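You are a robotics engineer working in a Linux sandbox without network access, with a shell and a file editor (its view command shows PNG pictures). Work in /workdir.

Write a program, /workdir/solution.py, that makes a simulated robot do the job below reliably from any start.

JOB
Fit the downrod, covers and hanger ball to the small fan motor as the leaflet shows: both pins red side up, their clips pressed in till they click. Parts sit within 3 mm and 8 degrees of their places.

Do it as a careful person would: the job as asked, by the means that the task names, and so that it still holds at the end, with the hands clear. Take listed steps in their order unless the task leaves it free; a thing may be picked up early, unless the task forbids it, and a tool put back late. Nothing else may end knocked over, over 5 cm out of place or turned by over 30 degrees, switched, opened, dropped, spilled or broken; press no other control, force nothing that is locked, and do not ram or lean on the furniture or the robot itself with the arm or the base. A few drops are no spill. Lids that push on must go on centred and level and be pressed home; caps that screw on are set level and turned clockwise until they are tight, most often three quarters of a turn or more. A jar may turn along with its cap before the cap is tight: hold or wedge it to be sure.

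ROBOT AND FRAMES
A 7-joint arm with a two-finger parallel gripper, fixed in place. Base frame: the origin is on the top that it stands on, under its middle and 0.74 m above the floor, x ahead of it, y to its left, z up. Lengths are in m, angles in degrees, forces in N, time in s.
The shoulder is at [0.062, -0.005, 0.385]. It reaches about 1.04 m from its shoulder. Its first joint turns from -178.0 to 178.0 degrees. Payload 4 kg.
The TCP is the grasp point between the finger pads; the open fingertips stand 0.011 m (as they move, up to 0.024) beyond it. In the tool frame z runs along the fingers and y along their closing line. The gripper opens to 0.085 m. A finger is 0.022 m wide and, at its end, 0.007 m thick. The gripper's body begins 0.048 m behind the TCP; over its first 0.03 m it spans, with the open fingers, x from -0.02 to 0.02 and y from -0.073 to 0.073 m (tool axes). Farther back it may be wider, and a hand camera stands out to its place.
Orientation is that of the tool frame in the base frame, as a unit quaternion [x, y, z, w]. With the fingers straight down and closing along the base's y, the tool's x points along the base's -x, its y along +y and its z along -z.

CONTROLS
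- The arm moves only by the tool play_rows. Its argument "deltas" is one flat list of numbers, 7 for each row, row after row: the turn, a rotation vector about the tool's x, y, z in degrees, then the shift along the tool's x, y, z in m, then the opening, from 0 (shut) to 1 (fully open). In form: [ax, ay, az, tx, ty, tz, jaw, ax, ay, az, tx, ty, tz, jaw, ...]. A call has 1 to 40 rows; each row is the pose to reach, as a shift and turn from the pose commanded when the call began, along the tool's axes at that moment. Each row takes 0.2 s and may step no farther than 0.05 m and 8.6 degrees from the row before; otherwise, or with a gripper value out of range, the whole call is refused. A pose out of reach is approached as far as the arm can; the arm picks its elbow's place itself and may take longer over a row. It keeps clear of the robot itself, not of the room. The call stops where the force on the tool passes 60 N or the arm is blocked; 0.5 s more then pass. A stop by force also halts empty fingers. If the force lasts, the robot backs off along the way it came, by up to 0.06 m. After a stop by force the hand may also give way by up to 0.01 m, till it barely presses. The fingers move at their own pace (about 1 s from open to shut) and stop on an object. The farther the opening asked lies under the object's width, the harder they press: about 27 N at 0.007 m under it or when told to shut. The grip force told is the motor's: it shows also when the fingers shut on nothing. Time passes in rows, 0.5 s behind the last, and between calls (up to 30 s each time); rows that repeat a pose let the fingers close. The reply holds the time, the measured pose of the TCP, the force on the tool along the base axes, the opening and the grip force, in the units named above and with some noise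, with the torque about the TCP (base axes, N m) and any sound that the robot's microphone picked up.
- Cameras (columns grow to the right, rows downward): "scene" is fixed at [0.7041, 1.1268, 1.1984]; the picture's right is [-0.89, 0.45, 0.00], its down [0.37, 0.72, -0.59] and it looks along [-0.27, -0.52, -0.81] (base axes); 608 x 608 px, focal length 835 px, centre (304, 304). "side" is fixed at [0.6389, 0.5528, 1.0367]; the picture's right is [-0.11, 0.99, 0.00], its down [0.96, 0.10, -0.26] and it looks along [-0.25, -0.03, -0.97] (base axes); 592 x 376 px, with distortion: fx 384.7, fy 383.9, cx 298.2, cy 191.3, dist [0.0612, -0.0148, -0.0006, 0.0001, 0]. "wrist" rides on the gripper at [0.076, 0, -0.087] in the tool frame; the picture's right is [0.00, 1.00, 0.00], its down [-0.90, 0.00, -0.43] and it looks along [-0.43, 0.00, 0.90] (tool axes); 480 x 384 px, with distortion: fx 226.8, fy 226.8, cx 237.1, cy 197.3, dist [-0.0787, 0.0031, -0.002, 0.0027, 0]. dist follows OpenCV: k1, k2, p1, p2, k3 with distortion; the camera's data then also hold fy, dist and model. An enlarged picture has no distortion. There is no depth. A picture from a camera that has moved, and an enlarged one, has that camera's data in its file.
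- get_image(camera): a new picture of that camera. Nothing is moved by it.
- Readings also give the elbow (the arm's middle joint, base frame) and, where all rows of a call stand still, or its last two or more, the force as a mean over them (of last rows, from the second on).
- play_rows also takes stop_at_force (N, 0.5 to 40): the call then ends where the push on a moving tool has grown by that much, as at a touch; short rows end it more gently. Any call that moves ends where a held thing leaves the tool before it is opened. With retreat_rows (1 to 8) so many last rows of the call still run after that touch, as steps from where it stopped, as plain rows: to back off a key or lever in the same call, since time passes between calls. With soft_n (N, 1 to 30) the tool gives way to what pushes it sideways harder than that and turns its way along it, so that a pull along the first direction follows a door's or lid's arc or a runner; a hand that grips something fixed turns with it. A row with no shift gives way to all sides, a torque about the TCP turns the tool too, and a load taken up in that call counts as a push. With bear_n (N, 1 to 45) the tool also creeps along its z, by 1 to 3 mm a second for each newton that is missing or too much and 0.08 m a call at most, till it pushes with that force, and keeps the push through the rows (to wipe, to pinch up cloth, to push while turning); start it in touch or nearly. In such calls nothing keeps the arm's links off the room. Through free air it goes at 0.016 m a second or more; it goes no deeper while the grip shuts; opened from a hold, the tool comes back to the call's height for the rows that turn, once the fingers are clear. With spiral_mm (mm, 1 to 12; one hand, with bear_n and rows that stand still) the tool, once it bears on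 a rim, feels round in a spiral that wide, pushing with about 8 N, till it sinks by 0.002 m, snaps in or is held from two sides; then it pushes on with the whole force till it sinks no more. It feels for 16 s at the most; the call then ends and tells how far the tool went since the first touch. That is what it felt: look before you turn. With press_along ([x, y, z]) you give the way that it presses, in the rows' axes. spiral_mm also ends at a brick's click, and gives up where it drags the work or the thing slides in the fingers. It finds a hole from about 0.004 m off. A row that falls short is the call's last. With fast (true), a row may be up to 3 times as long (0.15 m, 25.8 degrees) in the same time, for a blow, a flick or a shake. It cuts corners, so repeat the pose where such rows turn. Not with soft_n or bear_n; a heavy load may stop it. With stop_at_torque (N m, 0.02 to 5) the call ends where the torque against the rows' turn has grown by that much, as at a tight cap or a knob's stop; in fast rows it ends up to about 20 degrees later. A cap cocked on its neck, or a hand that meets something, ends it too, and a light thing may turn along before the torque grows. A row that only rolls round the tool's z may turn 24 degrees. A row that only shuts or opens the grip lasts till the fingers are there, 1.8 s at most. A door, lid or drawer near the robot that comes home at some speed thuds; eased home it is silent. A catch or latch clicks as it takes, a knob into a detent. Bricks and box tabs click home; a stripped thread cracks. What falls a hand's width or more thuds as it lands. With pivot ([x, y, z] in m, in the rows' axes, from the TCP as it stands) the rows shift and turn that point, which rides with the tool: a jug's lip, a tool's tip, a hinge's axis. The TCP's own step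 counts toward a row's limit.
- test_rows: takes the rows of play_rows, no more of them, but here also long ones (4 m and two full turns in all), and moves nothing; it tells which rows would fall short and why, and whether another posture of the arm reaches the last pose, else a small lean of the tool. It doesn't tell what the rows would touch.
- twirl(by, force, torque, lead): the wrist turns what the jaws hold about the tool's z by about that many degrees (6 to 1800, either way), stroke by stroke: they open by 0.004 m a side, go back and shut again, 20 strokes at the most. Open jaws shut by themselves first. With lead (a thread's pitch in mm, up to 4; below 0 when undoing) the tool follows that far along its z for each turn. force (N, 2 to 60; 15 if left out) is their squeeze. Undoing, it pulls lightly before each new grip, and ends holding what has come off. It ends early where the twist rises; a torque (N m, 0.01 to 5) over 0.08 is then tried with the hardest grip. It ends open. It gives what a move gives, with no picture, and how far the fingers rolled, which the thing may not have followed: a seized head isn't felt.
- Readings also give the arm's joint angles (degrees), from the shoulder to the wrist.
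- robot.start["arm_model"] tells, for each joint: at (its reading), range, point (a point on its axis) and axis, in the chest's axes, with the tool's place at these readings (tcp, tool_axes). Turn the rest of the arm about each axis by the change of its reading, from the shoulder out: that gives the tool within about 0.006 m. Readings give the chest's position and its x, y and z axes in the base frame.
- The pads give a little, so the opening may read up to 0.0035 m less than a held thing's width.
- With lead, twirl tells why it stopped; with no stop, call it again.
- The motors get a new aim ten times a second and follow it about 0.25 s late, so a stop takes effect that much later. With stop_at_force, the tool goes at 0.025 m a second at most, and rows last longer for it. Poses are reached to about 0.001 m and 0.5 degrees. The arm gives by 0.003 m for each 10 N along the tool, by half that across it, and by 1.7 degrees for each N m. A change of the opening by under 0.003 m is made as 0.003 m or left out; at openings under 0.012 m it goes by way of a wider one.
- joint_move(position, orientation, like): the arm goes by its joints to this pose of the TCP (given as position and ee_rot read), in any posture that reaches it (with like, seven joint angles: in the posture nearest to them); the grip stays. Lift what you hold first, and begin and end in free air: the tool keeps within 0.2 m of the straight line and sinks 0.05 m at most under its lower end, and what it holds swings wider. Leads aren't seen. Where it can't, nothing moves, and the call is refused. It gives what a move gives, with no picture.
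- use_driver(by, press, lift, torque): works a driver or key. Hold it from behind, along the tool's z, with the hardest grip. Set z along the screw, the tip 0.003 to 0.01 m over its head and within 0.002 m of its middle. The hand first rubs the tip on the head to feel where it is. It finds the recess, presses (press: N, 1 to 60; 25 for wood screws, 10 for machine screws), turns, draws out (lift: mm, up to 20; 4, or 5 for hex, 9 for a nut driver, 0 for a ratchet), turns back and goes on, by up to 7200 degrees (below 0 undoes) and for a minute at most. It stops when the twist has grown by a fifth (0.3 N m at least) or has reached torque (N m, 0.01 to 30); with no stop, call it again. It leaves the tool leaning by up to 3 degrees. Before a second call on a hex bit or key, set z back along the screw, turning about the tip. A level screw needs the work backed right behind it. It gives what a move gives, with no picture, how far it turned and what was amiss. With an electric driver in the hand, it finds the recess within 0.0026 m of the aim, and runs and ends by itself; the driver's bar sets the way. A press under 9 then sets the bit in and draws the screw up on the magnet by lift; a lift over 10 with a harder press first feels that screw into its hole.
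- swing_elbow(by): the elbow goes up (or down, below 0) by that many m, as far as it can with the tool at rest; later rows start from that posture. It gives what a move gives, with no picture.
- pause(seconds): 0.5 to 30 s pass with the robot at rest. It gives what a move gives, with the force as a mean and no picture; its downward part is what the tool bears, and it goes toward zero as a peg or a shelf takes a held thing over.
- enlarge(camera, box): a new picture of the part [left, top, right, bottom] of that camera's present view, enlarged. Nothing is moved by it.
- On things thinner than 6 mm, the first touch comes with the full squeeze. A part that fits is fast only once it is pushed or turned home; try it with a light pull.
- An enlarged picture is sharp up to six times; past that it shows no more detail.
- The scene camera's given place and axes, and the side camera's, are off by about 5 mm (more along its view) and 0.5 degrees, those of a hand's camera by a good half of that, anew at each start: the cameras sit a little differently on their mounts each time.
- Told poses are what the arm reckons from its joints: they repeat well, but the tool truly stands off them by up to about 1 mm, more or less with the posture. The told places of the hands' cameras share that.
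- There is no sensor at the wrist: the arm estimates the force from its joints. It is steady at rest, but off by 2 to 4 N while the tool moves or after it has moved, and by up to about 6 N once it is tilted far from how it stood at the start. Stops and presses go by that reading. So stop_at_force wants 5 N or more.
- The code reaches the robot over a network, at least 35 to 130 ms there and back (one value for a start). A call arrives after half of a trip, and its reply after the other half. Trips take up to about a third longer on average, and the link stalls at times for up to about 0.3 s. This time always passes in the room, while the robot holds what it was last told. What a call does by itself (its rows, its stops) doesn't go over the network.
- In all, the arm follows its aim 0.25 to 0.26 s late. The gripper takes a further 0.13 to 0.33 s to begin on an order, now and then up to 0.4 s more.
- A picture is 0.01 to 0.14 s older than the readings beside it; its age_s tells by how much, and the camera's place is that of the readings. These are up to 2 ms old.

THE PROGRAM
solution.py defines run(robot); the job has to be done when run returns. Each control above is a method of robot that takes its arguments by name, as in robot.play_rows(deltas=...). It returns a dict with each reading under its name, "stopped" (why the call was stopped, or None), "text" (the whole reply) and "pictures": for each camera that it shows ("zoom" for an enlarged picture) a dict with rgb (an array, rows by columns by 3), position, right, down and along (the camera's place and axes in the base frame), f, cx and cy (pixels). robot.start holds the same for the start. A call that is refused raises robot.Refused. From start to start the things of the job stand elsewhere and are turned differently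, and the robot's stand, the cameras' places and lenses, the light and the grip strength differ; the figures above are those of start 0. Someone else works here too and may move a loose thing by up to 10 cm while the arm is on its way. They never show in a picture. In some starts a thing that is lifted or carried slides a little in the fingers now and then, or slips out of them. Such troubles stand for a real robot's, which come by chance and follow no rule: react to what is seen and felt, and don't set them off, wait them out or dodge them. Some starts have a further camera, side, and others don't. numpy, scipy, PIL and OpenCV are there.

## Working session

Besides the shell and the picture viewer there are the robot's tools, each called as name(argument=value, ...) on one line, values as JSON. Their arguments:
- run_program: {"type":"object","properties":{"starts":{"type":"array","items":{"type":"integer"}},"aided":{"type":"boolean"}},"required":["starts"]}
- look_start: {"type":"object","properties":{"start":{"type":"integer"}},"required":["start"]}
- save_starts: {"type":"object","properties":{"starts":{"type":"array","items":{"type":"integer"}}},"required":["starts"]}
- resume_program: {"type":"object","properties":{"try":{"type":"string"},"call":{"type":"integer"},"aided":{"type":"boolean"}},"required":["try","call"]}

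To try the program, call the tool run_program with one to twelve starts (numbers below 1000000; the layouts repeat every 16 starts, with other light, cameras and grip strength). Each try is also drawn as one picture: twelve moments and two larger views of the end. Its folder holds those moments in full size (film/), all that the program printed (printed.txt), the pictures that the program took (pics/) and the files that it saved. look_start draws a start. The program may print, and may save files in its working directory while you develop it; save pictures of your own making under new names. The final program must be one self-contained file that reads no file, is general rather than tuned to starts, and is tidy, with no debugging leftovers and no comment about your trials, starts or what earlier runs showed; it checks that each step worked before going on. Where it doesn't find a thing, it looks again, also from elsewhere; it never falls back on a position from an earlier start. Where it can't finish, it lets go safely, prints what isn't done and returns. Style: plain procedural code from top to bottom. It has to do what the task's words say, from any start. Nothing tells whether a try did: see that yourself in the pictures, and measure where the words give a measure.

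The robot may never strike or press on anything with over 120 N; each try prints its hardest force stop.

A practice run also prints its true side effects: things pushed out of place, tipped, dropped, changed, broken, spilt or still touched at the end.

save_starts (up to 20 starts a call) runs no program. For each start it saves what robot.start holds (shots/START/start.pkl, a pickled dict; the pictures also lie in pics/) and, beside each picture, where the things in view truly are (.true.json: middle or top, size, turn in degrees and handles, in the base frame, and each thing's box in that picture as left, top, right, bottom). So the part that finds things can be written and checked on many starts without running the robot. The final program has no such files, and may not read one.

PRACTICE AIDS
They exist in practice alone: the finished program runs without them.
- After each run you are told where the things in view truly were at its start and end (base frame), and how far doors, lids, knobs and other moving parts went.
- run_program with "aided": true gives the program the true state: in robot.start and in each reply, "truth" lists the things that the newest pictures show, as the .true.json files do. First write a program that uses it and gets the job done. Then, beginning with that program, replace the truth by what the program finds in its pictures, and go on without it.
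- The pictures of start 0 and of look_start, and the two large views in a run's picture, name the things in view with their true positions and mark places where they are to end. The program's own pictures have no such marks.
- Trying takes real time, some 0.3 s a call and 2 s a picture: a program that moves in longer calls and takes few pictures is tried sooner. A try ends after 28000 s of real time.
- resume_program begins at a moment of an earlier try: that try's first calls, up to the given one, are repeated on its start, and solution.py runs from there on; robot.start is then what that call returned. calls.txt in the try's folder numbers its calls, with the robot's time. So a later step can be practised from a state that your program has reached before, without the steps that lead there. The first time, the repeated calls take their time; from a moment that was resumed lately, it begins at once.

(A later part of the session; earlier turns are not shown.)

```bash
cd /workdir; sed -n 305,545p src/h_fit.py
```

```text
    """Takes the open hand away by the clearest of a few straight ways."""
    back, closing = -rig["aim"][:3, 2], rig["aim"][:3, 1]

    def room(way):
        poses = [shift(way * h) @ tool_now() for h in (3, 7, 12, 20, 30, distance)]
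        return sum(min(hand_room(T, rig["width"], ["table"]), 4) for T in poses) - 100 * (not in_reach(poses[-1], 3))

    inward = unit((rig["arm"]["points"][0] - rig["aim"][:3, 3]) * [1, 1, 0])
    ways = [Z, back, unit(back + Z), unit(back + 0.5 * inward), unit(Z + 0.5 * inward), unit(back - 0.5 * back[2] * Z)]
    way = max(ways, key=room)
    glide(shift(10 * unit(way - closing * (way @ closing))) @ rig["aim"], shift(way * distance) @ rig["aim"], pace=8)


def ready_jaws(opening):
    """Orders an opening for the empty hand, once nothing stands between the fingers or close beside them.

    The fingers would leave out a small change, so that is made by way of a wider opening."""
    openings = [opening + 8, opening] if 0.7 < abs(rig["width"] - opening) < 3.5 else [opening]
    for _ in range(5):
        if min(hand_room(tool_now(), width, ["table"]) for width in np.linspace(rig["width"], openings[0], 8)) > 5:
            break
        withdraw(35)
    for opening in openings:
        set_jaws(opening)


def let_go(name):
    """Opens the fingers and takes the hand away.

    For a clip they open no wider than the rod beside it allows, and leave it straight away from the pin, not to roll that."""
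    thing = things[name]
    thing.update(T=pose_of(name), held=False)
    for opening in (5.5, 6.5, 8) if kind(name) == "clip" else (thing["way"]["opening"],):
        if rig["width"] < thing["gripped"] + 2:
            set_jaws(opening)
    if stands_in_pin(name):
        glide(shift(thing["T"][:3, :3] @ [0, 4, 17]) @ rig["aim"], pace=3, stop_at_force=10)
    withdraw()


def as_gripped(name):
    """The pose in which a part is to be taken. A clip that leans in its block is set square, or it would jam there."""
    T = things[name]["T"]
    if kind(name) != "clip" or T[2, 2] < 0.95 or is_entered(name):
        return T
    across = kit()[:3, 0] * np.sign(kit()[:3, 0] @ T[:3, 0])
    return turned_about(T, carry(T, CLIP_FOOT + 5 * Z), aligning(T[:3, 0], across))


def pick(name, way):
    """Comes down on the part and takes it. Returns False if it turns out not to lie as the grip needs it."""
    thing = things[name]
    if kind(name) == "clip":
        look_from(middle_of(name), heading(-thing["T"][:3, 0]), 25, 190)
        look_at_resting(name)
    ready_jaws(way["opening"])
    travel(above(thing["T"] @ way["T"], 45, way))
    for height in (15, 0):
        look_at_resting(name)
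        if np.isinf(cost_of_taking(name, way, as_gripped(name), -0.8)):
            return False
        onto = as_gripped(name) @ way["T"]
        if glide(above(onto, height, way) @ inverse(tool_now()) @ rig["aim"], pace=3 if height else 1.5, stop_at_force=8):
            raise Trouble(f"the hand met something on its way to the {name}")
    in_hand = shift((inverse(tool_now()) @ onto)[:3, 3] * [1, 0, 1]) @ inverse(way["T"])
    set_jaws(max(0.0, way["width"] - 8))
    if rig["width"] > way["width"] + 1:
        glide(rig["aim"], dwell=3)
    if not max(0.5, way["width"] - 4) < rig["width"] < way["width"] + 2.5:
        set_jaws(way["opening"])
        thing["lost"] = True
        raise Trouble(f"the fingers did not close on the {name}")
    thing.update(T=in_hand, anchor=in_hand, held=True, way=way, gripped=rig["width"])
    return True


def lift(name):
    """Lifts the part that was just taken; one that sticks is left where it is."""
    start = rig["aim"]
    freed = start @ shift(0, 0, -30) if things[name]["way"].get("ducks") else shift(0, 0, 14) @ start
    if glide(freed, pace=2.5, stop_at_force=9 if kind(name) == "clip" else 20):
        glide(start, pace=2, stop_at_force=9)
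        let_go(name)
        raise Trouble(f"the {name} sticks")
    glide(shift(0, 0, 16) @ freed, raised(freed, 31), pace=5)
    leave_the_edge(name)
    if not sees_load(name):
        raise Trouble(f"the {name} is not seen in the fingers")


def leave_the_edge(name):
    """Carries a part that was lifted near the table's edge in over the board, as far as the way is clear."""
    start, middle = rig["aim"], middle_of(name)
    steps = [length * turn(Z, azimuth)[:3, 0] for length in (30, 60, 90, 120) for azimuth in range(0, 360, 20)]
    gains = [(safety(middle + step) - safety(middle) - 0.15 * np.linalg.norm(step), shift(step) @ start) for step in steps]
    for T in best_first(gains, 10) if carry(inverse(kit()), middle)[1] < TABLE_EDGE + 95 else []:
        if way_is_clear([T], 12):
            return glide(T, pace=5, stop_at_force=10)


def sidesteps(name, step):
    """Small steps to the sides of a part's way in, first across the edges of the cross holes."""
    first = Z if kind(name) == "pin" else X
    return [step * k * side for k in (1, 2, 3) for side in (first, -first, Y, -Y)]


def lay_down(name, place):
    """Sets the held part down by feel, then looks how it has come to rest."""
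    over_place = shift(0, 0, 45) @ place @ inverse(things[name]["T"])
    if not travel_low(over_place):
        travel(over_place)
    for height in (28, 14) if kind(name) in ("rod", "clip") else (6,):
        sees_load(name)
        steer(name, shift(0, 0, height) @ place, pace=4, stop_at_force=6)
    for aside in [0 * X] + sidesteps(name, 0.5):
        steer(name, shift(0, 0, -0.5) @ place @ shift(aside), pace=1.2, stop_at_force=6)
        if kind(name) != "clip" or pose_of(name)[2, 3] < place[2, 3] + 4:
            break
        steer(name, shift(0, 0, 13) @ place @ shift(aside), pace=2)
    let_go(name)
    if kind(name) != "clip":
        look_from(middle_of(name), outward(middle_of(name)), -10, 260)
        if not recognise(name, things[name]["T"], fallen=True):
            things[name]["lost"] = True


def put_aside(name):
    """Lays the held part down on an open spot: upright if the grip allows that, else as it hangs."""
    part, way = kind(name), present_grip(name)
    for gap, rest in product((0, 12), (rests(part)[0], grounded(part, pose_of(name)))):
        for poses in places(name, rest) if clears_floor(part, shift(0, 0, gap) @ rest, way) else []:
            for _, place in cheapest(poses, lambda T: cost_of_taking(name, way, shift(0, 0, gap) @ T, -0.8), 18):
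                return lay_down(name, shift(0, 0, gap) @ place)
    raise Impasse(f"there is no place to put the {name} down")


def goals_for(name, first, last=0.0):
    """The ways through which the part may go, from so far short of its seat to so far.

    A symmetric part may go in with a spin; a pin that lies rolled in its hole may be left with some of that roll."""
    options = [(0, 0, 0)]
    if things[name]["shape"].get("plain"):
        options = [(0, spin, 0) for spin in range(0, 360, 15)]
    elif name in ("rod", "ball"):
        options = [(abs(wrapped(spin - yaw_of(name))), spin, 0) for spin in (0, 180)]
    elif kind(name) == "pin" and is_entered(name):
        options += [(5 * abs(roll), 0, roll) for roll in range(-150, 151, 15) if abs(roll) < abs(roll_of(name)) - 20]
    stops = list(np.linspace(last, first, int((first - last) / 45) + 2))
    if kind(name) == "clip":
        stops.append(last - 2)
    return [dict(cost=cost, spin=spin, roll=roll, short=last,
                 poses=[seat_of(name, short) @ turn(Z, spin) @ turn(X, roll) for short in stops]) for cost, spin, roll in options]


def aimed(name, way, goal):
    """The grip together with where it is to leave the part. A symmetric part's turn is counted from that goal."""
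    thing, spin = things[name], turn(Z, goal["spin"])
    thing["T"] = thing["T"] @ inverse(spin)
    return dict(way, T=spin @ way["T"], short=goal["short"], roll=goal["roll"])


def exchange(name):
    """Names the other end of the rod its top, or gives the name of the first pin or clip to the second."""
    if name == "rod":
        things[name]["T"] = things[name]["T"] @ shift(0, 0, ROD_LENGTH) @ turn(Y, 180)
    else:
        twin = name.replace("lower", "upper")
        things[name], things[twin] = things[twin], things[name]


def choose_plan(name):
    """A grip, then either the goal to push the part to or the place to lay it down for a better grip.

    As a last resort there is neither: the part is just to be taken out of its corner."""
    if is_entered(name):
        rolled = kind(name) == "pin" and abs(roll_of(name)) > 5
        return plan_taking(name, goals_for(name, max(misfit(name)[0], 0)), False, rolling_grips() if rolled else ())
    choice = not things[name]["held"] and name in ("rod", "lower pin", "lower clip")
    resorts = dict(pin=[(0, True), (14, False), (14, True)], clip=[(6, False), (0, True)]).get(kind(name), [(0, True)])
    for last, relay in [(0, False), *resorts]:
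        for _ in range(1 + choice):
            if plan := plan_taking(name, goals_for(name, HALTS[kind(name)][0], last), relay):
                return plan
            if choice:
                exchange(name)
    if not things[name]["held"]:
        ways = (dict(way, ducks=ducks) for ducks in (False, True) for way in grips(kind(name)))
        for _, way in cheapest(ways, lambda way: cost_of_taking(name, way, things[name]["T"]), 12):
            return way, None, None
    return None


def follow_plan(name, way, goal, place):
    """Takes the part as planned, and lays it down again if that is the plan. Returns whether it is held ready to be fitted."""
    entered = is_entered(name)
    if goal:
        way = aimed(name, way, goal)
    if held():
        things[name].update(way=way, anchor=things[name]["T"])
    elif not pick(name, way):
        return False
    elif not entered:
        lift(name)
    if has_slid(name):
        return False
    if place is not None:
        lay_down(name, place)
    elif goal is None:
        put_aside(name)
    return goal is not None


def fetch(name):
    """Gets the part into a grip in which it can be fitted. Where there is none, it looks at the part anew, once."""
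    looked_anew = False
    for _ in range(12):
        lost = [n for n, thing in things.items() if thing.get("lost")]
        if lost and not held():
            search(lost, [middle_of(n) for n in lost])
        plan = choose_plan(name)
        if plan is None and held():
            free_hand()
        elif plan is None and (looked_anew or is_entered(name)):
            break
        elif plan is None:
            things[name]["lost"] = looked_anew = True
        elif follow_plan(name, *plan):
            return
    raise Impasse(f"there is no way to take the {name}")


# ---------------------------------------------------------------- fitting parts

def push(name, short, force, pace=1.5):
    """Pushes the held part on till it is so far short of its seat. Returns whether it met that force first."""
    way = seat_of(name)[:3, :3] @ way_out(name)
    return glide(shift(way * (short - misfit(name)[0])) @ rig["aim"], pace=pace, stop_at_force=force)


def is_shown(name, tools, joints):
    """Whether the scene camera sees the held part with the tool at the first of these poses, and it can go through them all."""
```

```bash
cd /workdir; cat sl.sh; grep -n -E "^>>|TROUBLE|DONE|PLAN|SLID" runs/033_start237/log.txt | cut -c1-200 | tail -120; cat runs/033_start237/printed.txt | tail
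```

```text
#!/bin/bash
# sl.sh RUN FROMPATTERN NLINES [nth]: compact log excerpt
n=$(grep -n -- "$2" runs/$1/log.txt | sed -n "${4:-1}p" | cut -d: -f1)
tail -n +$n runs/$1/log.txt | grep -v "enlarge\|pause\|get_image\|view.*scene\|rod change" | sed 's/  */ /g; s/\. / /g; s/\.\]/]/g; s/OBSERVE//; s/drift.*//; s/.stop_at_force.: //; s/change.*now//; s/row.*//; s/play_//; s/view \([0-9]*\) wrist/v\1/; s/\[ /[/g; s/ \]/]/g' | cut -c1-150 | head -$3 | awk '{ if ($1 ~ /^v[0-9]/ || $1=="ok" || $1=="BAD") printf "%s", $0; else print }'
38:>> search
98:PLAN rod cpu 3 ('[  0.    0.  148.5] [  0.   0. 180.]', 'w 21 cost 0', 'direct short 0 roll 0')
99:>> pick rod
120:>> lift rod
130:>> bring_in rod
164:>> slide_home rod
173:>> let_go rod
183:DONE rod [-0.3  0.3  0.3] [ 0.7 -0.2 90.7] [-0.1  0.   0. ]
185:PLAN lower pin cpu 2 ('[20.9  0.  16.8] [  0.  25. 180.]', 'w 12 cost -6', 'direct short 0 roll 0')
186:>> pick lower pin
208:>> lift lower pin
219:>> bring_in lower pin
230:>> show_pin lower pin
270:>> slide_home lower pin
321:SLID? lower pin False
367:>> let_go lower pin
381:DONE lower pin [0.3 0.5 2.2] [ 15.6   0.4 106.8] [0.7 0.7 0.7]
383:PLAN lower clip cpu 6 ('[-0.  25.8 47.5] [ 90.  32. 180.]', 'w 1 cost 22', 'direct short 0 roll 0')
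384:>> pick lower clip
417:>> lift lower clip
427:>> bring_in lower clip
480:>> find_hole lower clip
491:>> click_home lower clip
492:>> press_down lower clip 10.331129461491315
512:>> let_go lower clip
520:>> inspect_clip lower clip
541:DONE lower clip [-0.   0.1  1.8] [-20.9   0.   96.8] [-1.3  0.3 -0.5]
543:PLAN cover cpu 10 ('[-6.4 -3.7 88.6] [ 30. -42. 180.]', 'w 36 cost 0', 'direct short 0 roll 0')
544:>> pick cover
566:>> lift cover
569:TROUBLE the cover slipped out of the fingers
570:>> recover cover
572:>> search
586:PLAN cover cpu 7 ('[-6.4 -3.7 88.6] [ 30. -42. 180.]', 'w 36 cost 0', 'direct short 0 roll 0')
587:>> pick cover
608:>> lift cover
618:>> bring_in cover
655:>> slide_home cover
671:SLID? cover False
672:>> let_go cover
683:DONE cover [-0.2  0.2  0.3] [-0.9  0.5 81.4] [ 0.7 -0.1 -0. ]
685:PLAN ring cpu 7 ('[-5.6 -1.5 23.2] [ 15. -44. 180.]', 'w 58 cost 0', 'direct short 0 roll 0')
686:>> pick ring
708:>> lift ring
724:SLID? ring False
725:>> bring_in ring
767:>> slide_home ring
783:SLID? ring False
784:>> let_go ring
796:DONE ring [0.2 0.4 1. ] [ -0.1  -1.4 143.9] [0.4 0.5 0.2]
798:PLAN canopy cpu 10 ('[53.1 30.7 61.9] [-60.   0. 164.]', 'w 4 cost 0', 'direct short 0 roll 0')
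799:>> pick canopy
824:>> lift canopy
834:>> bring_in canopy
853:PLAN canopy cpu 3 ('[-16.2  59.8  66.6] [ 15.    0.2 165.3]', 'w 4 cost 0', 'direct short 0 roll 0')
854:>> bring_in canopy
892:>> slide_home canopy
903:>> let_go canopy
915:DONE canopy [0.8 0.6 0.7] [ -0.1  -0.6 154.3] [ 0.4 -0.1  0.7]
917:PLAN ball cpu 10 ('[-2.6  0.7 53.5] [-15. -12. 180.]', 'w 32 cost 12', 'direct short 0 roll 0')
918:>> pick ball
940:>> lift ball
950:>> bring_in ball
996:>> slide_home ball
1026:>> let_go ball
1037:DONE ball [0.3 1.3 0.2] [ -0.2   0.2 194.6] [1.2 0.2 0.1]
1039:PLAN upper pin cpu 7 ('[15.6  0.  20.3] [  0.  10. 180.]', 'w 12 cost 240', 'direct short 0 roll 0')
1040:>> pick upper pin
1062:>> lift upper pin
1077:SLID? upper pin False
1078:>> bring_in upper pin
1089:>> show_pin upper pin
1133:>> slide_home upper pin
1383:TROUBLE the upper pin does not slide home
1384:>> recover upper pin
1386:>> put_aside upper pin
1387:>> lay_down upper pin
1401:>> let_go upper pin
1413:PLAN upper pin cpu 6 ('[11.5  0.  21.7] [  0.   0. 180.]', 'w 12 cost -12', 'direct short 0 roll 0')
1414:>> pick upper pin
1434:>> lift upper pin
1445:>> bring_in upper pin
1456:>> show_pin upper pin
1484:SLID? upper pin False
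1485:PLAN upper pin cpu 0 ('[15.7  0.5 23.8] [  0.1   5.1 179.1]', 'w 12 cost -12', 'direct short 0 roll 0')
1486:>> bring_in upper pin
1497:>> show_pin upper pin
1541:>> slide_home upper pin
1563:SLID? upper pin False
1653:SLID? upper pin True
1694:>> let_go upper pin
1736:>> search
1770:PLAN upper pin cpu 0 None
1771:PLAN upper pin cpu 14 None
1772:PLAN upper pin cpu 0 None
1773:PLAN upper pin cpu 14 None
1774:>> search
1901:TROUBLE not found: upper pin
Trying again: the cover slipped out of the fingers.
Trying again: the upper pin does not slide home.
Stopped: not found: upper pin. Not fitted: upper pin, upper clip.
```

```bash
cd /workdir; ./sl.sh 033_start237 ">> bring_in upper pin" 230
```

```text
>> bring_in upper pin
 #510  t 798.4 [204.8 30 309.8] [55.8 4 179.1] F [0.2 -0.2 1.1] w 12.0 
 #511 joint t 801.9 [90 1.7 309.6] [0.7 10.1 179.7] F [-0.4 -1.1 -3] w 12.0 [28 48 1 52 3 90 18]
 #512  t 803.2 [89.9 1.7 246.8] [0.7 10.2 179.8] F [-0.3 0.1 1.4] w 12.0 
 v221 ok ['ball'] [] 0.79 [[0.46, 0.2], [0.93, 1.0]]  ball  [-0.8 0.8 194.6] [1.2 0.2 0.1] misfit [0.3 2.1 0.2]
>> show_pin upper pin
 #516  t 806.5 [93.8 8.8 247.1] [25.6 10.2 179.9] F [-1.1 -1.1 1.6] w 12.0 
 v225 ok ['upper pin', 'ball', 'rod'] [] 0.80 [[0.88, 1.0], [0.71, 0.57]]  upper pin  [78.8 2.1 226.8] [25.7 -0.2 0.4] misfit [63.2 0.4 24.5]
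 ball  [-0.5 0.2 194.6] [1.2 0.1 0.3] misfit [0.3 1.3 0.3]
 #520  t 810.0 [89.5 2.1 246.3] [0.9 10.1 179.9] F [-2.2 1.5 0.8] w 12.0 
 v227 ok ['upper pin', 'ball', 'rod'] [] 0.78 [[0.85, 1.0], [0.49, 0.12]]  upper pin  [72.8 2.3 226.8] [0.4 -0.3 0.6] misfit [57.1 0.7 1.1]
 ball  [-0.4 0.2 194.6] [1.6 0.3 0.3] misfit [0.3 1.4 0.6]
 #524  {8} t 812.9 [83.8 2.1 246.4] [1.3 10.6 179.5] F [1.4 -1.4 3.1] w 12.0 
 v229 ok ['upper pin', 'ball', 'rod'] [] 0.79 [[0.86, 1.0], [0.62, 0.16]]  upper pin  [67.1 1.7 225.9] [1.2 0.3 0.5] misfit [51.5 0.6 0.5]
 ball  [-0.5 0.5 194.5] [1.3 0.3 0.2] misfit [0.2 1.5 0.4]
 #528  {8} t 815.7 [81 1.6 247.2] [1.2 10.1 179.1] F [-0.1 -0.3 0.4] w 12.0 
 v231 ok ['upper pin', 'ball', 'rod'] [] 0.75 [[0.85, 1.0], [0.47, 0.17]]  upper pin  [65.3 1.6 227.5] [1 0 -0] misfit [50.4 1.2 0.2]
 ball  [-1.2 0.6 194.3] [1.4 0.2 0.1] misfit [0 1.7 0.3]
 #532  {8} t 820.3 [76.4 2.6 246.8] [1.7 10.2 179.2] F [0.4 0.1 -1.7] w 12.0 
>> slide_home upper pin
 #533  {7.0} t 822.1 [68.1 1.8 246.4] [1.7 10.2 179.2] F [1.5 -0.1 0.1] w 12.0 
 v233 ok ['ball'] [] 0.82 [[0.83, 0.4], [0.81, 0.94]]  ball  [-1.2 -0 194.3] [1.3 0.2 0.1] misfit [0 1.3 0.3]
 v235 ok ['upper pin', 'ball', 'rod'] [] 0.80 [[0.84, 0.97], [0.66, 0.12]]  upper pin  [52.4 1 226.2] [1.7 -0.3 -0] misfit [37.2 0.4 0.6]
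 ball  [-1 -0.2 194.5] [0.3 0.2 0.4] misfit [0.2 1.4 1]
 #539  {7.0} t 826.1 [61.2 2 247.1] [1.8 10.1 179.2] F [0.8 -0.6 3.7] w 12.0 
 v237 ok ['ball'] [] 0.60 [[0.59, 0.38], [0.62, 0.82]]  ball  [-6.6 0.4 194.5] [0.3 0.2 0.4] misfit [0.2 7 1]
 v239 ok ['upper pin', 'ball', 'rod'] [] 0.79 [[0.81, 0.96], [0.7, 0.1]]  upper pin  [45.2 0.9 226.5] [1.8 -0.8 0.1] misfit [36.8 0.3 1]
 ball  [-6.8 0 194.1] [-0.1 -1.5 0.3] misfit [-0.2 1.4 2]
 #545  {15} t 830.4 [64.8 2 246.6] [1.7 10.1 178.9] F [-2.1 0.1 1.3] w 12.0 
 #546  t 831.2 [65 2.1 246.7] [1.7 10 178.9] F [-2.1 0.2 0.8] w 12.0 
 #547  {7.5} t 832.9 [59.8 2.5 247.9] [1.8 9.3 178.8] F [4.5 -0.1 0.6] w 12.0 
 v241 ok ['ball'] [] 0.74 [[0.74, 0.42], [0.74, 0.88]]  ball  [-7.5 0.8 194.1] [-0.1 -1.5 0.3] misfit [-0.2 2.3 2]
 v243 ok ['upper pin', 'ball', 'rod'] [] 0.84 [[0.8, 0.99], [0.76, 0.15]]  upper pin  [43.3 1.4 226.7] [1.8 -0.9 -0.3] misfit [36.1 0.7 1.1]
 ball  [-7.5 0.2 194] [0.2 -2.4 0.2] misfit [-0.5 1.2 2.6]
 #553  {15} t 838.9 [61.3 2 246.8] [1.6 10.1 178.8] F [-1.8 0.1 2.5] w 12.0 
 #554  t 839.8 [61.5 2.2 246.7] [1.7 10.1 178.9] F [-2.5 -0.1 4.1] w 12.0 
 #555  {8.0} t 841.3 [59.8 2.5 247.6] [1.8 9.5 178.7] F [5.3 0.5 4.4] w 12.0 
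 v245 ok ['ball'] [] 0.80 [[0.82, 0.42], [0.77, 0.88]]  ball  [-7.4 0.7 194] [0.2 -2.4 0.2] misfit [-0.5 1.2 2.6]
 v247 ok ['upper pin', 'ball', 'rod'] [] 0.85 [[0.84, 0.94], [0.9, 0.1]]  upper pin  [43.1 1.6 226.6] [1.7 -0.9 -0.5] misfit [36.2 0.7 1.1]
 ball  [-7.6 0.4 194] [0.5 -2.6 0.1] misfit [-0.5 1 2.7]
 #561  {15} t 845.2 [60.8 2.5 246.9] [1.7 10 178.8] F [-0.2 0.6 2.9] w 12.0 
 #562  t 846.0 [60.7 2.5 246.9] [1.7 10 178.8] F [-0 0.7 2.9] w 12.0 
 #563  {8.5} t 847.3 [59 3.3 247.8] [1.9 9.3 178.7] F [5.9 -1.3 2.3] w 12.0 
 v249 ok ['ball'] [] 0.81 [[0.83, 0.42], [0.79, 0.87]]  ball  [-7.7 1.3 194] [0.5 -2.6 0.1] misfit [-0.5 1.5 2.7]
 v251 ok ['upper pin', 'ball', 'rod'] [] 0.84 [[0.84, 0.93], [0.86, 0.1]]  upper pin  [42.3 2.3 226.7] [1.8 -0.7 -0.4] misfit [35.9 0.7 1]
 ball  [-7.9 0.8 194.1] [1 -2.9 -0.1] misfit [-0.2 0.1 2.9]
 #569  {15} t 851.1 [60.2 2.7 246.9] [1.7 9.9 178.9] F [0.9 0.1 2.9] w 12.0 
 #570  t 852.0 [60.5 2.3 246.8] [1.7 10 178.9] F [0.5 0.1 3.3] w 12.0 
 #571  {9.0} t 853.7 [60 2.3 247.3] [1.8 9.4 178.8] F [2.7 0.3 2.2] w 12.0 STOP 
 v253 ok ['ball'] [] 0.81 [[0.83, 0.41], [0.79, 0.91]]  ball  [-6.9 -0.3 194.1] [1 -2.9 -0.1] misfit [-0.2 1.4 2.9]
 v255 ok ['upper pin', 'ball', 'rod'] [] 0.83 [[0.83, 0.95], [0.84, 0.1]]  upper pin  [43.7 1.2 226.5] [1.8 -0.9 -0.6] misfit [36.8 0.5 1.2]
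 ball  [-7.6 -0.3 194.1] [1.1 -2.6 0.2] misfit [-0.2 0.2 2.6]
 #577  {15} t 856.9 [61.7 1.6 246.5] [1.8 10.4 178.7] F [-2.3 -1.3 4] w 12.0 
 #578  t 857.7 [62 1.7 246.6] [1.8 10.3 178.8] F [-2.4 -1.4 2.9] w 12.0 
 #579  {9.5} t 859.2 [59.4 1.8 247.4] [1.8 9.5 178.8] F [6.2 -1.4 2.4] w 12.0 
 v257 ok ['ball'] [] 0.77 [[0.77, 0.42], [0.77, 0.88]]  ball  [-7.8 0 194.1] [1.1 -2.6 0.2] misfit [-0.2 0.6 2.6]
 v259 ok ['upper pin', 'ball', 'rod'] [] 0.83 [[0.82, 0.95], [0.85, 0.1]]  upper pin  [42.5 1.3 226.7] [1.9 -1 -0.3] misfit [36.5 0.9 1.2]
 ball  [-8.4 -0.1 194.1] [1.8 -2.7 0.4] misfit [-0.1 0.3 2.8]
 #585  {15} t 862.9 [60.1 1 246.8] [1.8 10.2 178.8] F [0.2 -0.8 3.8] w 12.0 
 #586  t 864.0 [60.4 0.8 246.5] [1.7 10.3 178.8] F [-0.1 -0.7 6.2] w 12.0 
 #587  {10.0} t 865.6 [58.6 1.9 246.6] [1.9 9.4 178.7] F [8.3 1.1 4] w 12.0 
 v261 ok ['ball'] [] 0.82 [[0.85, 0.41], [0.79, 0.87]]  ball  [-8.3 -0.2 194.1] [1.8 -2.7 0.4] misfit [-0.1 0.3 2.8]
 v263 ok ['upper pin', 'ball', 'rod'] [] 0.85 [[0.84, 0.94], [0.88, 0.09]]  upper pin  [42.1 0.9 226] [1.8 0.2 -0.6] misfit [36.2 0.6 0.8]
 ball  [-8.6 -0.4 194.1] [1.8 -2.8 0.5] misfit [-0 0.4 2.9]
 #593  {15} t 869.1 [59.8 1.1 245.8] [1.8 10.3 178.8] F [1.3 0.7 5] w 12.0 
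 #594  t 870.1 [59.8 1.5 245.8] [1.8 10.2 178.7] F [1.2 0.1 4] w 12.0 
 #595  {10} t 871.4 [57.8 2.4 246.8] [1.9 9.3 178.7] F [9.8 0.4 1.2] w 12.0 
 v265 ok ['ball'] [] 0.81 [[0.82, 0.41], [0.8, 0.86]]  ball  [-8.9 0.4 194.1] [1.8 -2.8 0.5] misfit [-0 1.3 2.9]
 v267 ok ['upper pin', 'ball', 'rod'] [] 0.84 [[0.82, 0.94], [0.89, 0.09]]  upper pin  [41.6 1.9 226] [1.9 0.3 -0.3] misfit [36.2 0.6 0.7]
 ball  [-9 0.4 194.1] [2 -3 0.4] misfit [-0 0.7 3.1]
 #601  {15} t 875.1 [59 1.8 246] [1.8 10.1 178.9] F [1.1 2.5 3.5] w 12.0 
 #602  t 876.2 [59.3 0.9 246.1] [1.8 10.1 178.9] F [1.8 3.3 4.3] w 12.0 
 #603  {10} t 877.9 [57.2 1.3 247.1] [1.9 9.4 178.8] F [8.3 1.2 2.8] w 12.0 
 v269 ok ['ball'] [] 0.80 [[0.8, 0.39], [0.79, 0.86]]  ball  [-9.4 -0.8 194.1] [2 -3 0.4] misfit [-0 0.7 3.1]
 v271 ok ['upper pin', 'ball', 'rod'] [] 0.83 [[0.84, 0.94], [0.8, 0.07]]  upper pin  [40.6 0.4 225.9] [1.7 0.3 -0.4] misfit [36.1 0.6 0.7]
 ball  [-9.8 -0.9 194.1] [2.1 -3.1 0.7] misfit [-0.1 0.6 3.2]
 #609  {15} t 881.6 [58.7 0.2 246.1] [1.8 10 178.9] F [2.3 0.6 2.9] w 12.0 
 #610  t 882.6 [58.4 0.9 246.6] [1.8 9.8 178.8] F [3.7 -1.5 0.6] w 12.0 
 #611  {10} t 883.9 [56.1 1.6 247.2] [1.9 9.3 178.8] F [9.3 -1 -0] w 12.0 
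 v273 ok ['ball'] [] 0.81 [[0.84, 0.4], [0.78, 0.87]]  ball  [-10.4 0.1 194.1] [2.1 -3.1 0.7] misfit [-0.1 1.6 3.2]
 v275 ok ['upper pin', 'ball', 'rod'] [] 0.85 [[0.84, 0.93], [0.9, 0.06]]  upper pin  [39.6 1.4 226] [1.6 0.6 -0.6] misfit [35.9 0.7 0.9]
 ball  [-10.5 0 194.1] [2.5 -3.2 0.6] misfit [-0 0.8 3.5]
 #617  {15} t 887.5 [57.9 1.7 246.7] [1.9 9.8 178.8] F [5.1 -0.8 1.1] w 12.0 
 #618  t 888.9 [58.2 1.3 246] [1.8 10 178.8] F [4.5 -1.1 3.4] w 12.0 
 #619  {10} t 890.4 [55.9 2 246.8] [1.9 9.4 178.7] F [11.8 -0.1 5.1] w 12.0 
 v277 ok ['ball'] [] 0.76 [[0.78, 0.42], [0.74, 0.85]]  ball  [-10.9 0.2 194.1] [2.5 -3.2 0.6] misfit [-0 0.9 3.5]
 v279 ok ['upper pin', 'ball', 'rod'] [] 0.86 [[0.85, 0.93], [0.88, 0.07]]  upper pin  [38.9 1.6 225.5] [1.8 1 -0.5] misfit [35.8 0.7 1.3]
 ball  [-11 0.4 194.1] [1.2 -3.2 0.4] misfit [0 0.9 3.2]
 #625  {15} t 894.1 [57.4 1.5 245.8] [1.8 10 178.8] F [4.3 -1.5 3] w 12.0 
 #626  t 895.2 [57.2 2.5 245.9] [1.9 9.8 178.7] F [4.8 -3.2 1.7] w 12.0 
 #627  {10} t 896.8 [54.2 2.9 247.3] [2 9.3 178.7] F [10.7 -2.5 2.8] w 12.0 
 v281 ok ['ball'] [] 0.80 [[0.82, 0.4], [0.79, 0.86]]  ball  [-12.6 1.2 194.1] [1.2 -3.2 0.4] misfit [0 1.8 3.2]
 v283 ok ['upper pin', 'ball', 'rod'] [] 0.84 [[0.83, 0.94], [0.87, 0.07]]  upper pin  [37.6 2.4 225.7] [1.8 1.3 -0.5] misfit [35.8 0.7 1.5]
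 ball  [-12.3 0.9 194.2] [1.5 -3.4 0.1] misfit [0.2 1 3.4]
 #633  {15} t 900.4 [56.3 3 246.2] [1.8 9.7 178.8] F [6 -1.2 1.7] w 12.0 
 #634  t 901.7 [56.5 1.4 245.9] [1.8 9.7 178.9] F [6.4 0.9 2.8] w 12.0 
 #635  {10} t 903.3 [51.6 0.5 247.8] [1.9 9.3 178.8] F [10.8 0.9 3.3] w 12.0 
 v285 ok ['ball'] [] 0.76 [[0.81, 0.39], [0.71, 0.86]]  ball  [-14.9 -1.3 194.2] [1.5 -3.4 0.1] misfit [0.2 2.4 3.4]
 v287 ok ['upper pin', 'ball', 'rod'] [] 0.81 [[0.82, 0.94], [0.76, 0.07]]  upper pin  [34.7 -0 225.7] [1.7 0.7 -0.6] misfit [36.5 0.6 1]
 ball  [-15.6 -1.3 194] [1.7 -3.9 0.7] misfit [-0.1 0.7 3.9]
 #641  {15} t 907.2 [55.4 0.3 246.4] [1.9 9.4 178.8] F [8.3 0.3 0.6] w 12.0 
TROUBLE the upper pin does not slide home
>> recover upper pin
 #642  {15} t 910.2 [68.3 -0.1 244.6] [1.8 10.1 178.9] F [-2.3 -0.6 0.6] w 12.0 
>> put_aside upper pin
>> lay_down upper pin
LOW False cpu 1
 #643  t 915.4 [68.7 -0.8 308.2] [1.8 10.1 178.9] F [-3 -1.3 -0.2] w 12.0 
 #644 joint t 917.7 [86.6 -151.2 309.7] [-24.9 2.3 179.5] F [-1.8 -0.1 0.7] w 12.0 [13 52 0 42 1 88 7]
 #645  t 920.3 [87.2 -151.4 84.7] [-24.9 2.2 179.4] F [-2.8 -1.4 1.3] w 12.0 
 v289 ok ['upper pin'] [] 0.79 [[0.81, 1.0], [0.71, 0.07]]  upper pin  [74 -145.7 61.4] [-25.1 -7.8 0.3] 
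 #649  {6} t 925.2 [87.1 -153 44.7] [-24.9 3.4 179.4] F [-0.8 -0.8 1.6] w 12.0 
 #650  {6} t 926.9 [87.4 -151.6 38.9] [-24.3 3.5 179.5] F [-0.9 -2.1 2.9] w 12.0 
>> let_go upper pin
 #651  t 928.1 [87.4 -151.6 38.9] [-24.3 3.5 179.5] F [-0.9 -2.1 3] w 18.0 
 #652  t 930.5 [86.9 -151.6 89] [-24.3 3.4 179.3] F [-0.6 -0.1 -1.6] w 18.0 
 #653 joint t 932.6 [68.1 -144.7 166.3] [-33 -9.8 179.9] F [-1.5 -1.3 0.3] w 18.0 [11 48 -1 80 1 42 -1]
 v291LIKELIEST upper pin of 16 q 0.63 colour 0.97 [75.4 -147.4 16.2] [-21.6 -6.3 -0.3] cpu 2
LIKELIEST upper pin of 5 q 0.88 colour 0.97 [75.6 -147.1 16.9] [-25 -6.2 0.6] cpu 3
RECOGNISE upper pin True True [75.1 -146.5 16.5] [-24.5 -6.6 0.1] cpu 6
PLAN upper pin cpu 6 ('[11.5 0 21.7] [0 0 180]', 'w 12 cost -12', 'direct short 0 roll 0')
>> pick upper pin
 #657  t 947.1 [68.1 -144.7 166.4] [-33 -9.8 179.9] F [-0.9 -2.6 0.9] w 24.0 
 #658 joint t 948.5 [83.4 -151.3 85] [-24.9 -6.1 -179.6] F [-0.4 -0.7 2.1] w 24.0 [10 59 -2 72 0 43 8]
 v293 ok ['upper pin'] [] 0.84 [[0.85, 1.0], [0.83, 0.81]]  upper pin  [75.7 -147.2 17.2] [-24.8 -6.2 -0.5] 
 #662  {8} t 952.8 [85.1 -152.2 55] [-24.8 -5.9 179.5] F [-0.4 -1 3.1] w 24.0 
 v295 ok ['upper pin'] [] 0.82 [[0.87, 1.0], [0.77, 0.54]]  upper pin  [75.5 -147 17] [-25 -6.6 0.6] 
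 #666  {8} t 957.3 [84.2 -151.5 39.9] [-25 -6.6 -179.7] F [0.2 -1.1 1.6] w 24.0 
 #667  t 958.6 [84.2 -151.6 40.1] [-25 -6.6 -179.7] F [0.3 -1.3 1.8] w 12.0 
>> lift upper pin
 #668  {20} t 960.4 [83.9 -151.4 54.4] [-25 -6.6 -179.7] F [0.1 -3.5 -0.9] w 12.0 
 #669  t 962.6 [84.5 -151 85.1] [-25 -6.5 -179.6] F [-0.6 -2.2 -0.2] w 12.0 
 #670  {10} t 968.1 [200.6 -120.2 85.2] [-25 -6.5 -179.6] F [-2.3 -0.9 1.1] w 12.0 
 v297 ok ['upper pin'] [] 0.79 [[0.9, 1.0], [0.65, 0.36]]  upper pin  [190.5 -115.4 60.1] [-25.3 -8.1 1.2] 
>> bring_in upper pin
 #674  t 974.1 [195.3 -117.2 338.9] [-24.9 -6.7 -179.7] F [-3.4 0.1 3] w 12.0 
 #675 joint t 977.1 [69.8 1 339.5] [1.7 1.4 179.2] F [-0.6 -1.3 1.5] w 12.0 [25 36 -1 67 2 77 20]
 #676  t 978.7 [69.5 0.7 248.3] [1.6 1.5 179.1] F [-1.8 -1.1 4.1] w 12.0 
 v299 ok ['ball'] [] 0.55 [[0.68, 0.11], [0.49, 0.9]]  ball  [-5.6 -1.5 194] [1.7 -3.9 0.7] misfit [-0.1 10.5 3.9]
>> show_pin upper pin
 #680  t 982.7 [74.6 7.1 249.5] [26.7 1.5 179.3] F [-2.1 -1.1 -0.3] w 12.0 
 v303 ok ['upper pin', 'ball', 'rod'] [] 0.82 [[0.88, 1.0], [0.77, 0.63]]  upper pin  [61.5 1.3 224.1] [26.5 -3.8 -0] misfit [52.1 2 25.5]
 ball  [-5.7 0.4 194.1] [1.8 -1.8 0.4] misfit [-0 2.5 1.9]
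 #684  t 987.8 [68.8 0.4 249.2] [1.5 1.4 179.5] F [-1 -1.8 -1.7] w 12.0 
 v305 ok ['upper pin', 'ball', 'rod'] [] 0.75 [[0.88, 1.0], [0.51, 0.25]]  upper pin  [56 3.3 224.7] [1.4 -3.8 0.5] misfit [46.7 2.2 3.8]
 ball  [-5.9 0.2 194] [2.2 -1.3 0.3] misfit [-0.1 2.2 1.6]
 v307LIKELIEST upper pin of 36 q 0.81 colour 0.80 [-0.8 0 -0.8] [0.3 -0.2 -1] cpu 4
SLID? upper pin False
```

```bash
cd /workdir; cat t/tpin.py; cat ov.py; cat dev.py | head -120
```

```text
# truth of loose things (kit frame of the log) in saved views: t.tpin RUN WORD ids...
import sys,pickle
from dev import *
run,word=sys.argv[1:3]
for n in sys.argv[3:]:
    d=pickle.load(open(f'runs/{run}/view{int(n):03d}.pkl','rb')); K=d['things']['board'][0]
    print(n,d['camera'],[(np.round(carry(inverse(K),1000*np.array(t['centre'])),1).tolist(),round(wrapped(t['yaw']-heading(K[:3,0])),1),t.get('tilt')) for t in d['truth'] or [] if word in t['name']])
# ov.py run cols width names ids... : saved views with the outlines of the named things as believed when the picture was taken
import sys
from dev import *
run,cols,w,names=sys.argv[1],int(sys.argv[2]),int(sys.argv[3]),[n.replace('_',' ') for n in sys.argv[4].split(',') if n!='-']
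ims=[]
for n in sys.argv[5:]:
    v=view(run,int(n)); B={k:dict(T=T,held=h,shape=SHAPES[k.split()[-1]]) for k,(T,h) in v['things'].items()}
    ims.append(draw(v,[B[k] for k in names if k in B],scale=min(w/v['rgb'].shape[1],0.8*w/v['rgb'].shape[0]),others=list(B.values())))
tile(ims,cols,'v/a.png'); print('ok')
import json,numpy as np,cv2
from PIL import Image
def load(path):
    c=json.load(open(path[:-4]+'.json')); c={k:(np.array(v) if isinstance(v,list) else v) for k,v in c.items()}
    c['rgb']=np.array(Image.open(path).convert('RGB')); return c
def pr(c,P):
    d=np.array(P)-c['position']; z=d@c['along']
    return np.stack([c['f']*(d@c['right'])/z+c['cx']-.5,c['f']*(d@c['down'])/z+c['cy']-.5],-1)
def rect(c,O,ex,ey,xr,yr,res=0.1,grid=5,shift=(0,0)):
    """rectified picture on a plane, mm grid"""
    xs=np.arange(xr[0],xr[1],res); ys=np.arange(yr[1],yr[0],-res)
    X,Y=np.meshgrid(xs,ys); P=np.array(O)+(X[...,None]*np.array(ex)+Y[...,None]*np.array(ey))/1000
    uv=(pr(c,P)+shift).astype(np.float32); im=cv2.remap(c['rgb'],uv[...,0],uv[...,1],cv2.INTER_CUBIC)
    ov=im.copy()
    for x in range(int(np.ceil(xr[0]/grid))*grid,int(xr[1]),grid):
        u=int(round((x-xr[0])/res)); cv2.line(ov,(u,0),(u,len(ys)),(0,255,255),1); 
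    for y in range(int(np.ceil(yr[0]/grid))*grid,int(yr[1]),grid):
        v=int(round((yr[1]-y)/res)); cv2.line(ov,(0,v),(len(xs),v),(0,255,255),1)
    im=cv2.addWeighted(im,.75,ov,.25,0)
    for x in range(int(np.ceil(xr[0]/grid))*grid,int(xr[1]),grid): cv2.putText(im,str(x),(int((x-xr[0])/res)+1,10),0,.35,(255,0,255))
    for y in range(int(np.ceil(yr[0]/grid))*grid,int(yr[1]),grid): cv2.putText(im,str(y),(0,int((yr[1]-y)/res)-1),0,.35,(255,0,255))
    return im
def tile(ims,cols,out):
    h=max(i.shape[0] for i in ims);w=max(i.shape[1] for i in ims)
    W=np.zeros((h*((len(ims)+cols-1)//cols),w*cols,3),np.uint8)
    for k,i in enumerate(ims): W[(k//cols)*h:(k//cols)*h+i.shape[0],(k%cols)*w:(k%cols)*w+i.shape[1]]=i
    Image.fromarray(W).save(out)
import pickle,core
from core import *
np.set_printoptions(precision=2,suppress=True,linewidth=200)
def lenses(): return dict(wrist=estimate(np.eye(4),[3,3,4,.3,.3,.3]),scene=estimate(np.eye(4),[5,5,10,.5,.5,.5]))
def view(run,n,lens=None):
    d=pickle.load(open(f'runs/{run}/view{n:03d}.pkl','rb')); p=d['picture']; p['rgb']=cv2.imdecode(p['rgb'],1)
    if lens is None:
        lens=lenses()
        for k in lens: lens[k]['T']=d['lens'][k]
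    if 'arm' not in rig: set_up(types.SimpleNamespace(start=pickle.load(open('shots/0/start.pkl','rb'))))
    if 'arm' in d: rig['arm']=d['arm']
    rig['joints']=d['joints'] if 'joints' in d else (postures(d['tool'],np.zeros(7)) or [np.zeros(7)])[0]
    rig.update(tool=d['tool'],width=d['width'],mount=d['mount'],lens=lens,drift=d.get('drift',np.eye(4)))
    v=make_view(p,d['camera']); v.update(id=n,things=d['things'],truth=d['truth'],call=d['call'],reading=d['tool']); return v
def draw(v,bodies=(),scale=1,others=(),text='',crop=None):
    im=cv2.resize(v['rgb'],None,fx=scale,fy=scale,interpolation=cv2.INTER_CUBIC if scale>1 else cv2.INTER_AREA)
    for b in bodies:
        P,T=outline(v,b,[o for o in others if o is not b])
        for u in (project(v,carry(placed(b,v),P))+.5)*scale-.5: im[min(int(round(u[1])),im.shape[0]-1),min(int(round(u[0])),im.shape[1]-1)]=(255,0,255)
    if crop: im=np.ascontiguousarray(im[int(crop[1]*scale):int(crop[3]*scale),int(crop[0]*scale):int(crop[2]*scale)])
    cv2.putText(im,f"{v.get('id','')} {text}",(2,12),0,.45,(0,255,255)); return im
def pt(T): return '%s %s'%(np.round(T[:3,3],2),np.round(Rotation.from_matrix(T[:3,:3]).as_euler('ZYX',degrees=True),2))
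from scipy.spatial import cKDTree
from scipy.optimize import least_squares
def refine(pairs,unknowns,par,rebuild,reaches=(6,4,3,2),others=(),psig=2.0):
    """joint fit of poses and shape parameters; rebuild(par) resets the bodies' shapes"""
    keys=list(par); p00=np.array([par[k] for k in keys],float)
    for reach in reaches:
        rebuild(par); obs=[]; pairs=[(v,b) for v,b in pairs if len(outline(v,b,[o for o in others if o is not b])[0])>3]
        for v,b in pairs:
            P,T=outline(v,b,[o for o in others if o is not b]); px,n=pixels_and_normals(v,b,P,T); o,c=nearest_edges(v,px,n,reach)
            obs.append((P,T,px+o[:,None]*n,n,np.sqrt(c)))
        T0=[u['T'].copy() for u in unknowns]; last=[None]
        def res(x):
            if last[0] is None or np.any(last[0]!=x[:len(keys)]):
                par.update(zip(keys,x)); rebuild(par); last[0]=x[:len(keys)].copy()
            out=[(x[:len(keys)]-p00)/psig]
            for i,u in enumerate(unknowns):
                d=x[len(keys)+6*i:][:6]; u['T']=T0[i]@shift(d[:3])@turn(d[3:]); E=inverse(u['prior'])@u['T']; out.append(np.r_[E[:3,3],turn_vector(E)]/u['spread'])
            for (v,b),(P,T,t,n,c) in zip(pairs,obs):
                Q,U=edges_from(b['shape'],carry(inverse(placed(b,v)),eye_pose(v)[:3,3]))
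                j=cKDTree(np.c_[Q,3*U]).query(np.c_[P,3*T])[1]
                Q=Q[j]+U[j]*np.sum((P-Q[j])*U[j],1)[:,None]
                r=np.sum((project(v,carry(placed(b,v),Q))-t)*n,1); s=0.4*reach
                out.append(c*r/np.sqrt(1+(r/s)**2))
            return np.concatenate(out)
        x=np.r_[[par[k] for k in keys],np.zeros(6*len(unknowns))]
        for it in range(3):
            r=res(x); J=np.array([(res(x+0.004*e)-r)/0.004 for e in np.eye(len(x))]).T
            d=np.linalg.lstsq(J,-r,rcond=None)[0]
            x=min((x+a*d for a in (0,.1,.3,.6,1)),key=lambda y:np.sum(res(y)**2))
        res(x)
    print({k:round(float(v),2) for k,v in par.items()},np.array([support(v,b,others) for v,b in pairs]))

import types,glob
def truth_of(n):
    tr={}
    for f in sorted(glob.glob(f'shots/{n}/pics/*.true.json')):
        for t in json.load(open(f))['things']: tr[(t['name'],tuple(t['centre']))]=t
    return list(tr.values())
def true_things(tr):
    out={}
    rod=[t for t in tr if 'short' in t['name']][0]
    K=shift(rod['centre'][0]*1000,rod['centre'][1]*1000,0)@turn(Z,rod['yaw']-25)@shift(-175,-65,0)
    for n in ('motor','board','holders'): out[n]=estimate(K,[1,1,.4,.05,.05,.3],SHAPES[n])
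    k=0
    for t in tr:
        n=t['name'].split()[-1].replace('downrod','rod'); T=shift(np.array(t['centre'])*1000)@turn(Z,t['yaw'])
        if n=='pin':
            k+=1; R=turn(Y,-t['tilt']) if t['tilt']<60 else turn(Y,-5)@turn(X,90)
            out['pin %d'%k]=estimate(T@R@shift(16,0,0),[1]*6,SHAPES['pin'])
        elif n in ('rod','cover','ring','canopy','ball'):
            if t['tilt']>2: T=shift(T[:3,3])@turn(K[:3,0],t['tilt'])
            out[n]=estimate(T@shift(0,0,-SHAPES[n]['bound'][0][2]),[1]*6,SHAPES[n])
    for i,(x,y) in enumerate(CLIP_BLOCKS): out['clip %d'%(i+1)]=estimate(K@shift(x,y-3.5,13.2)@turn(X,1.),[1]*6,SHAPES['clip'])
    return out
def world(n):
    st=pickle.load(open(f'shots/{n}/start.pkl','rb')); set_up(types.SimpleNamespace(start=st)); things.update(true_things(truth_of(n))); return st
def state(run,n):
    s=pickle.load(open(f'runs/{run}/state{n:03d}.pkl','rb')); rig.clear(); things.clear(); rig.update(s['rig'])
    for k,t in s['things'].items(): things[k]=dict(t,shape=SHAPES[k.split()[-1]])
```

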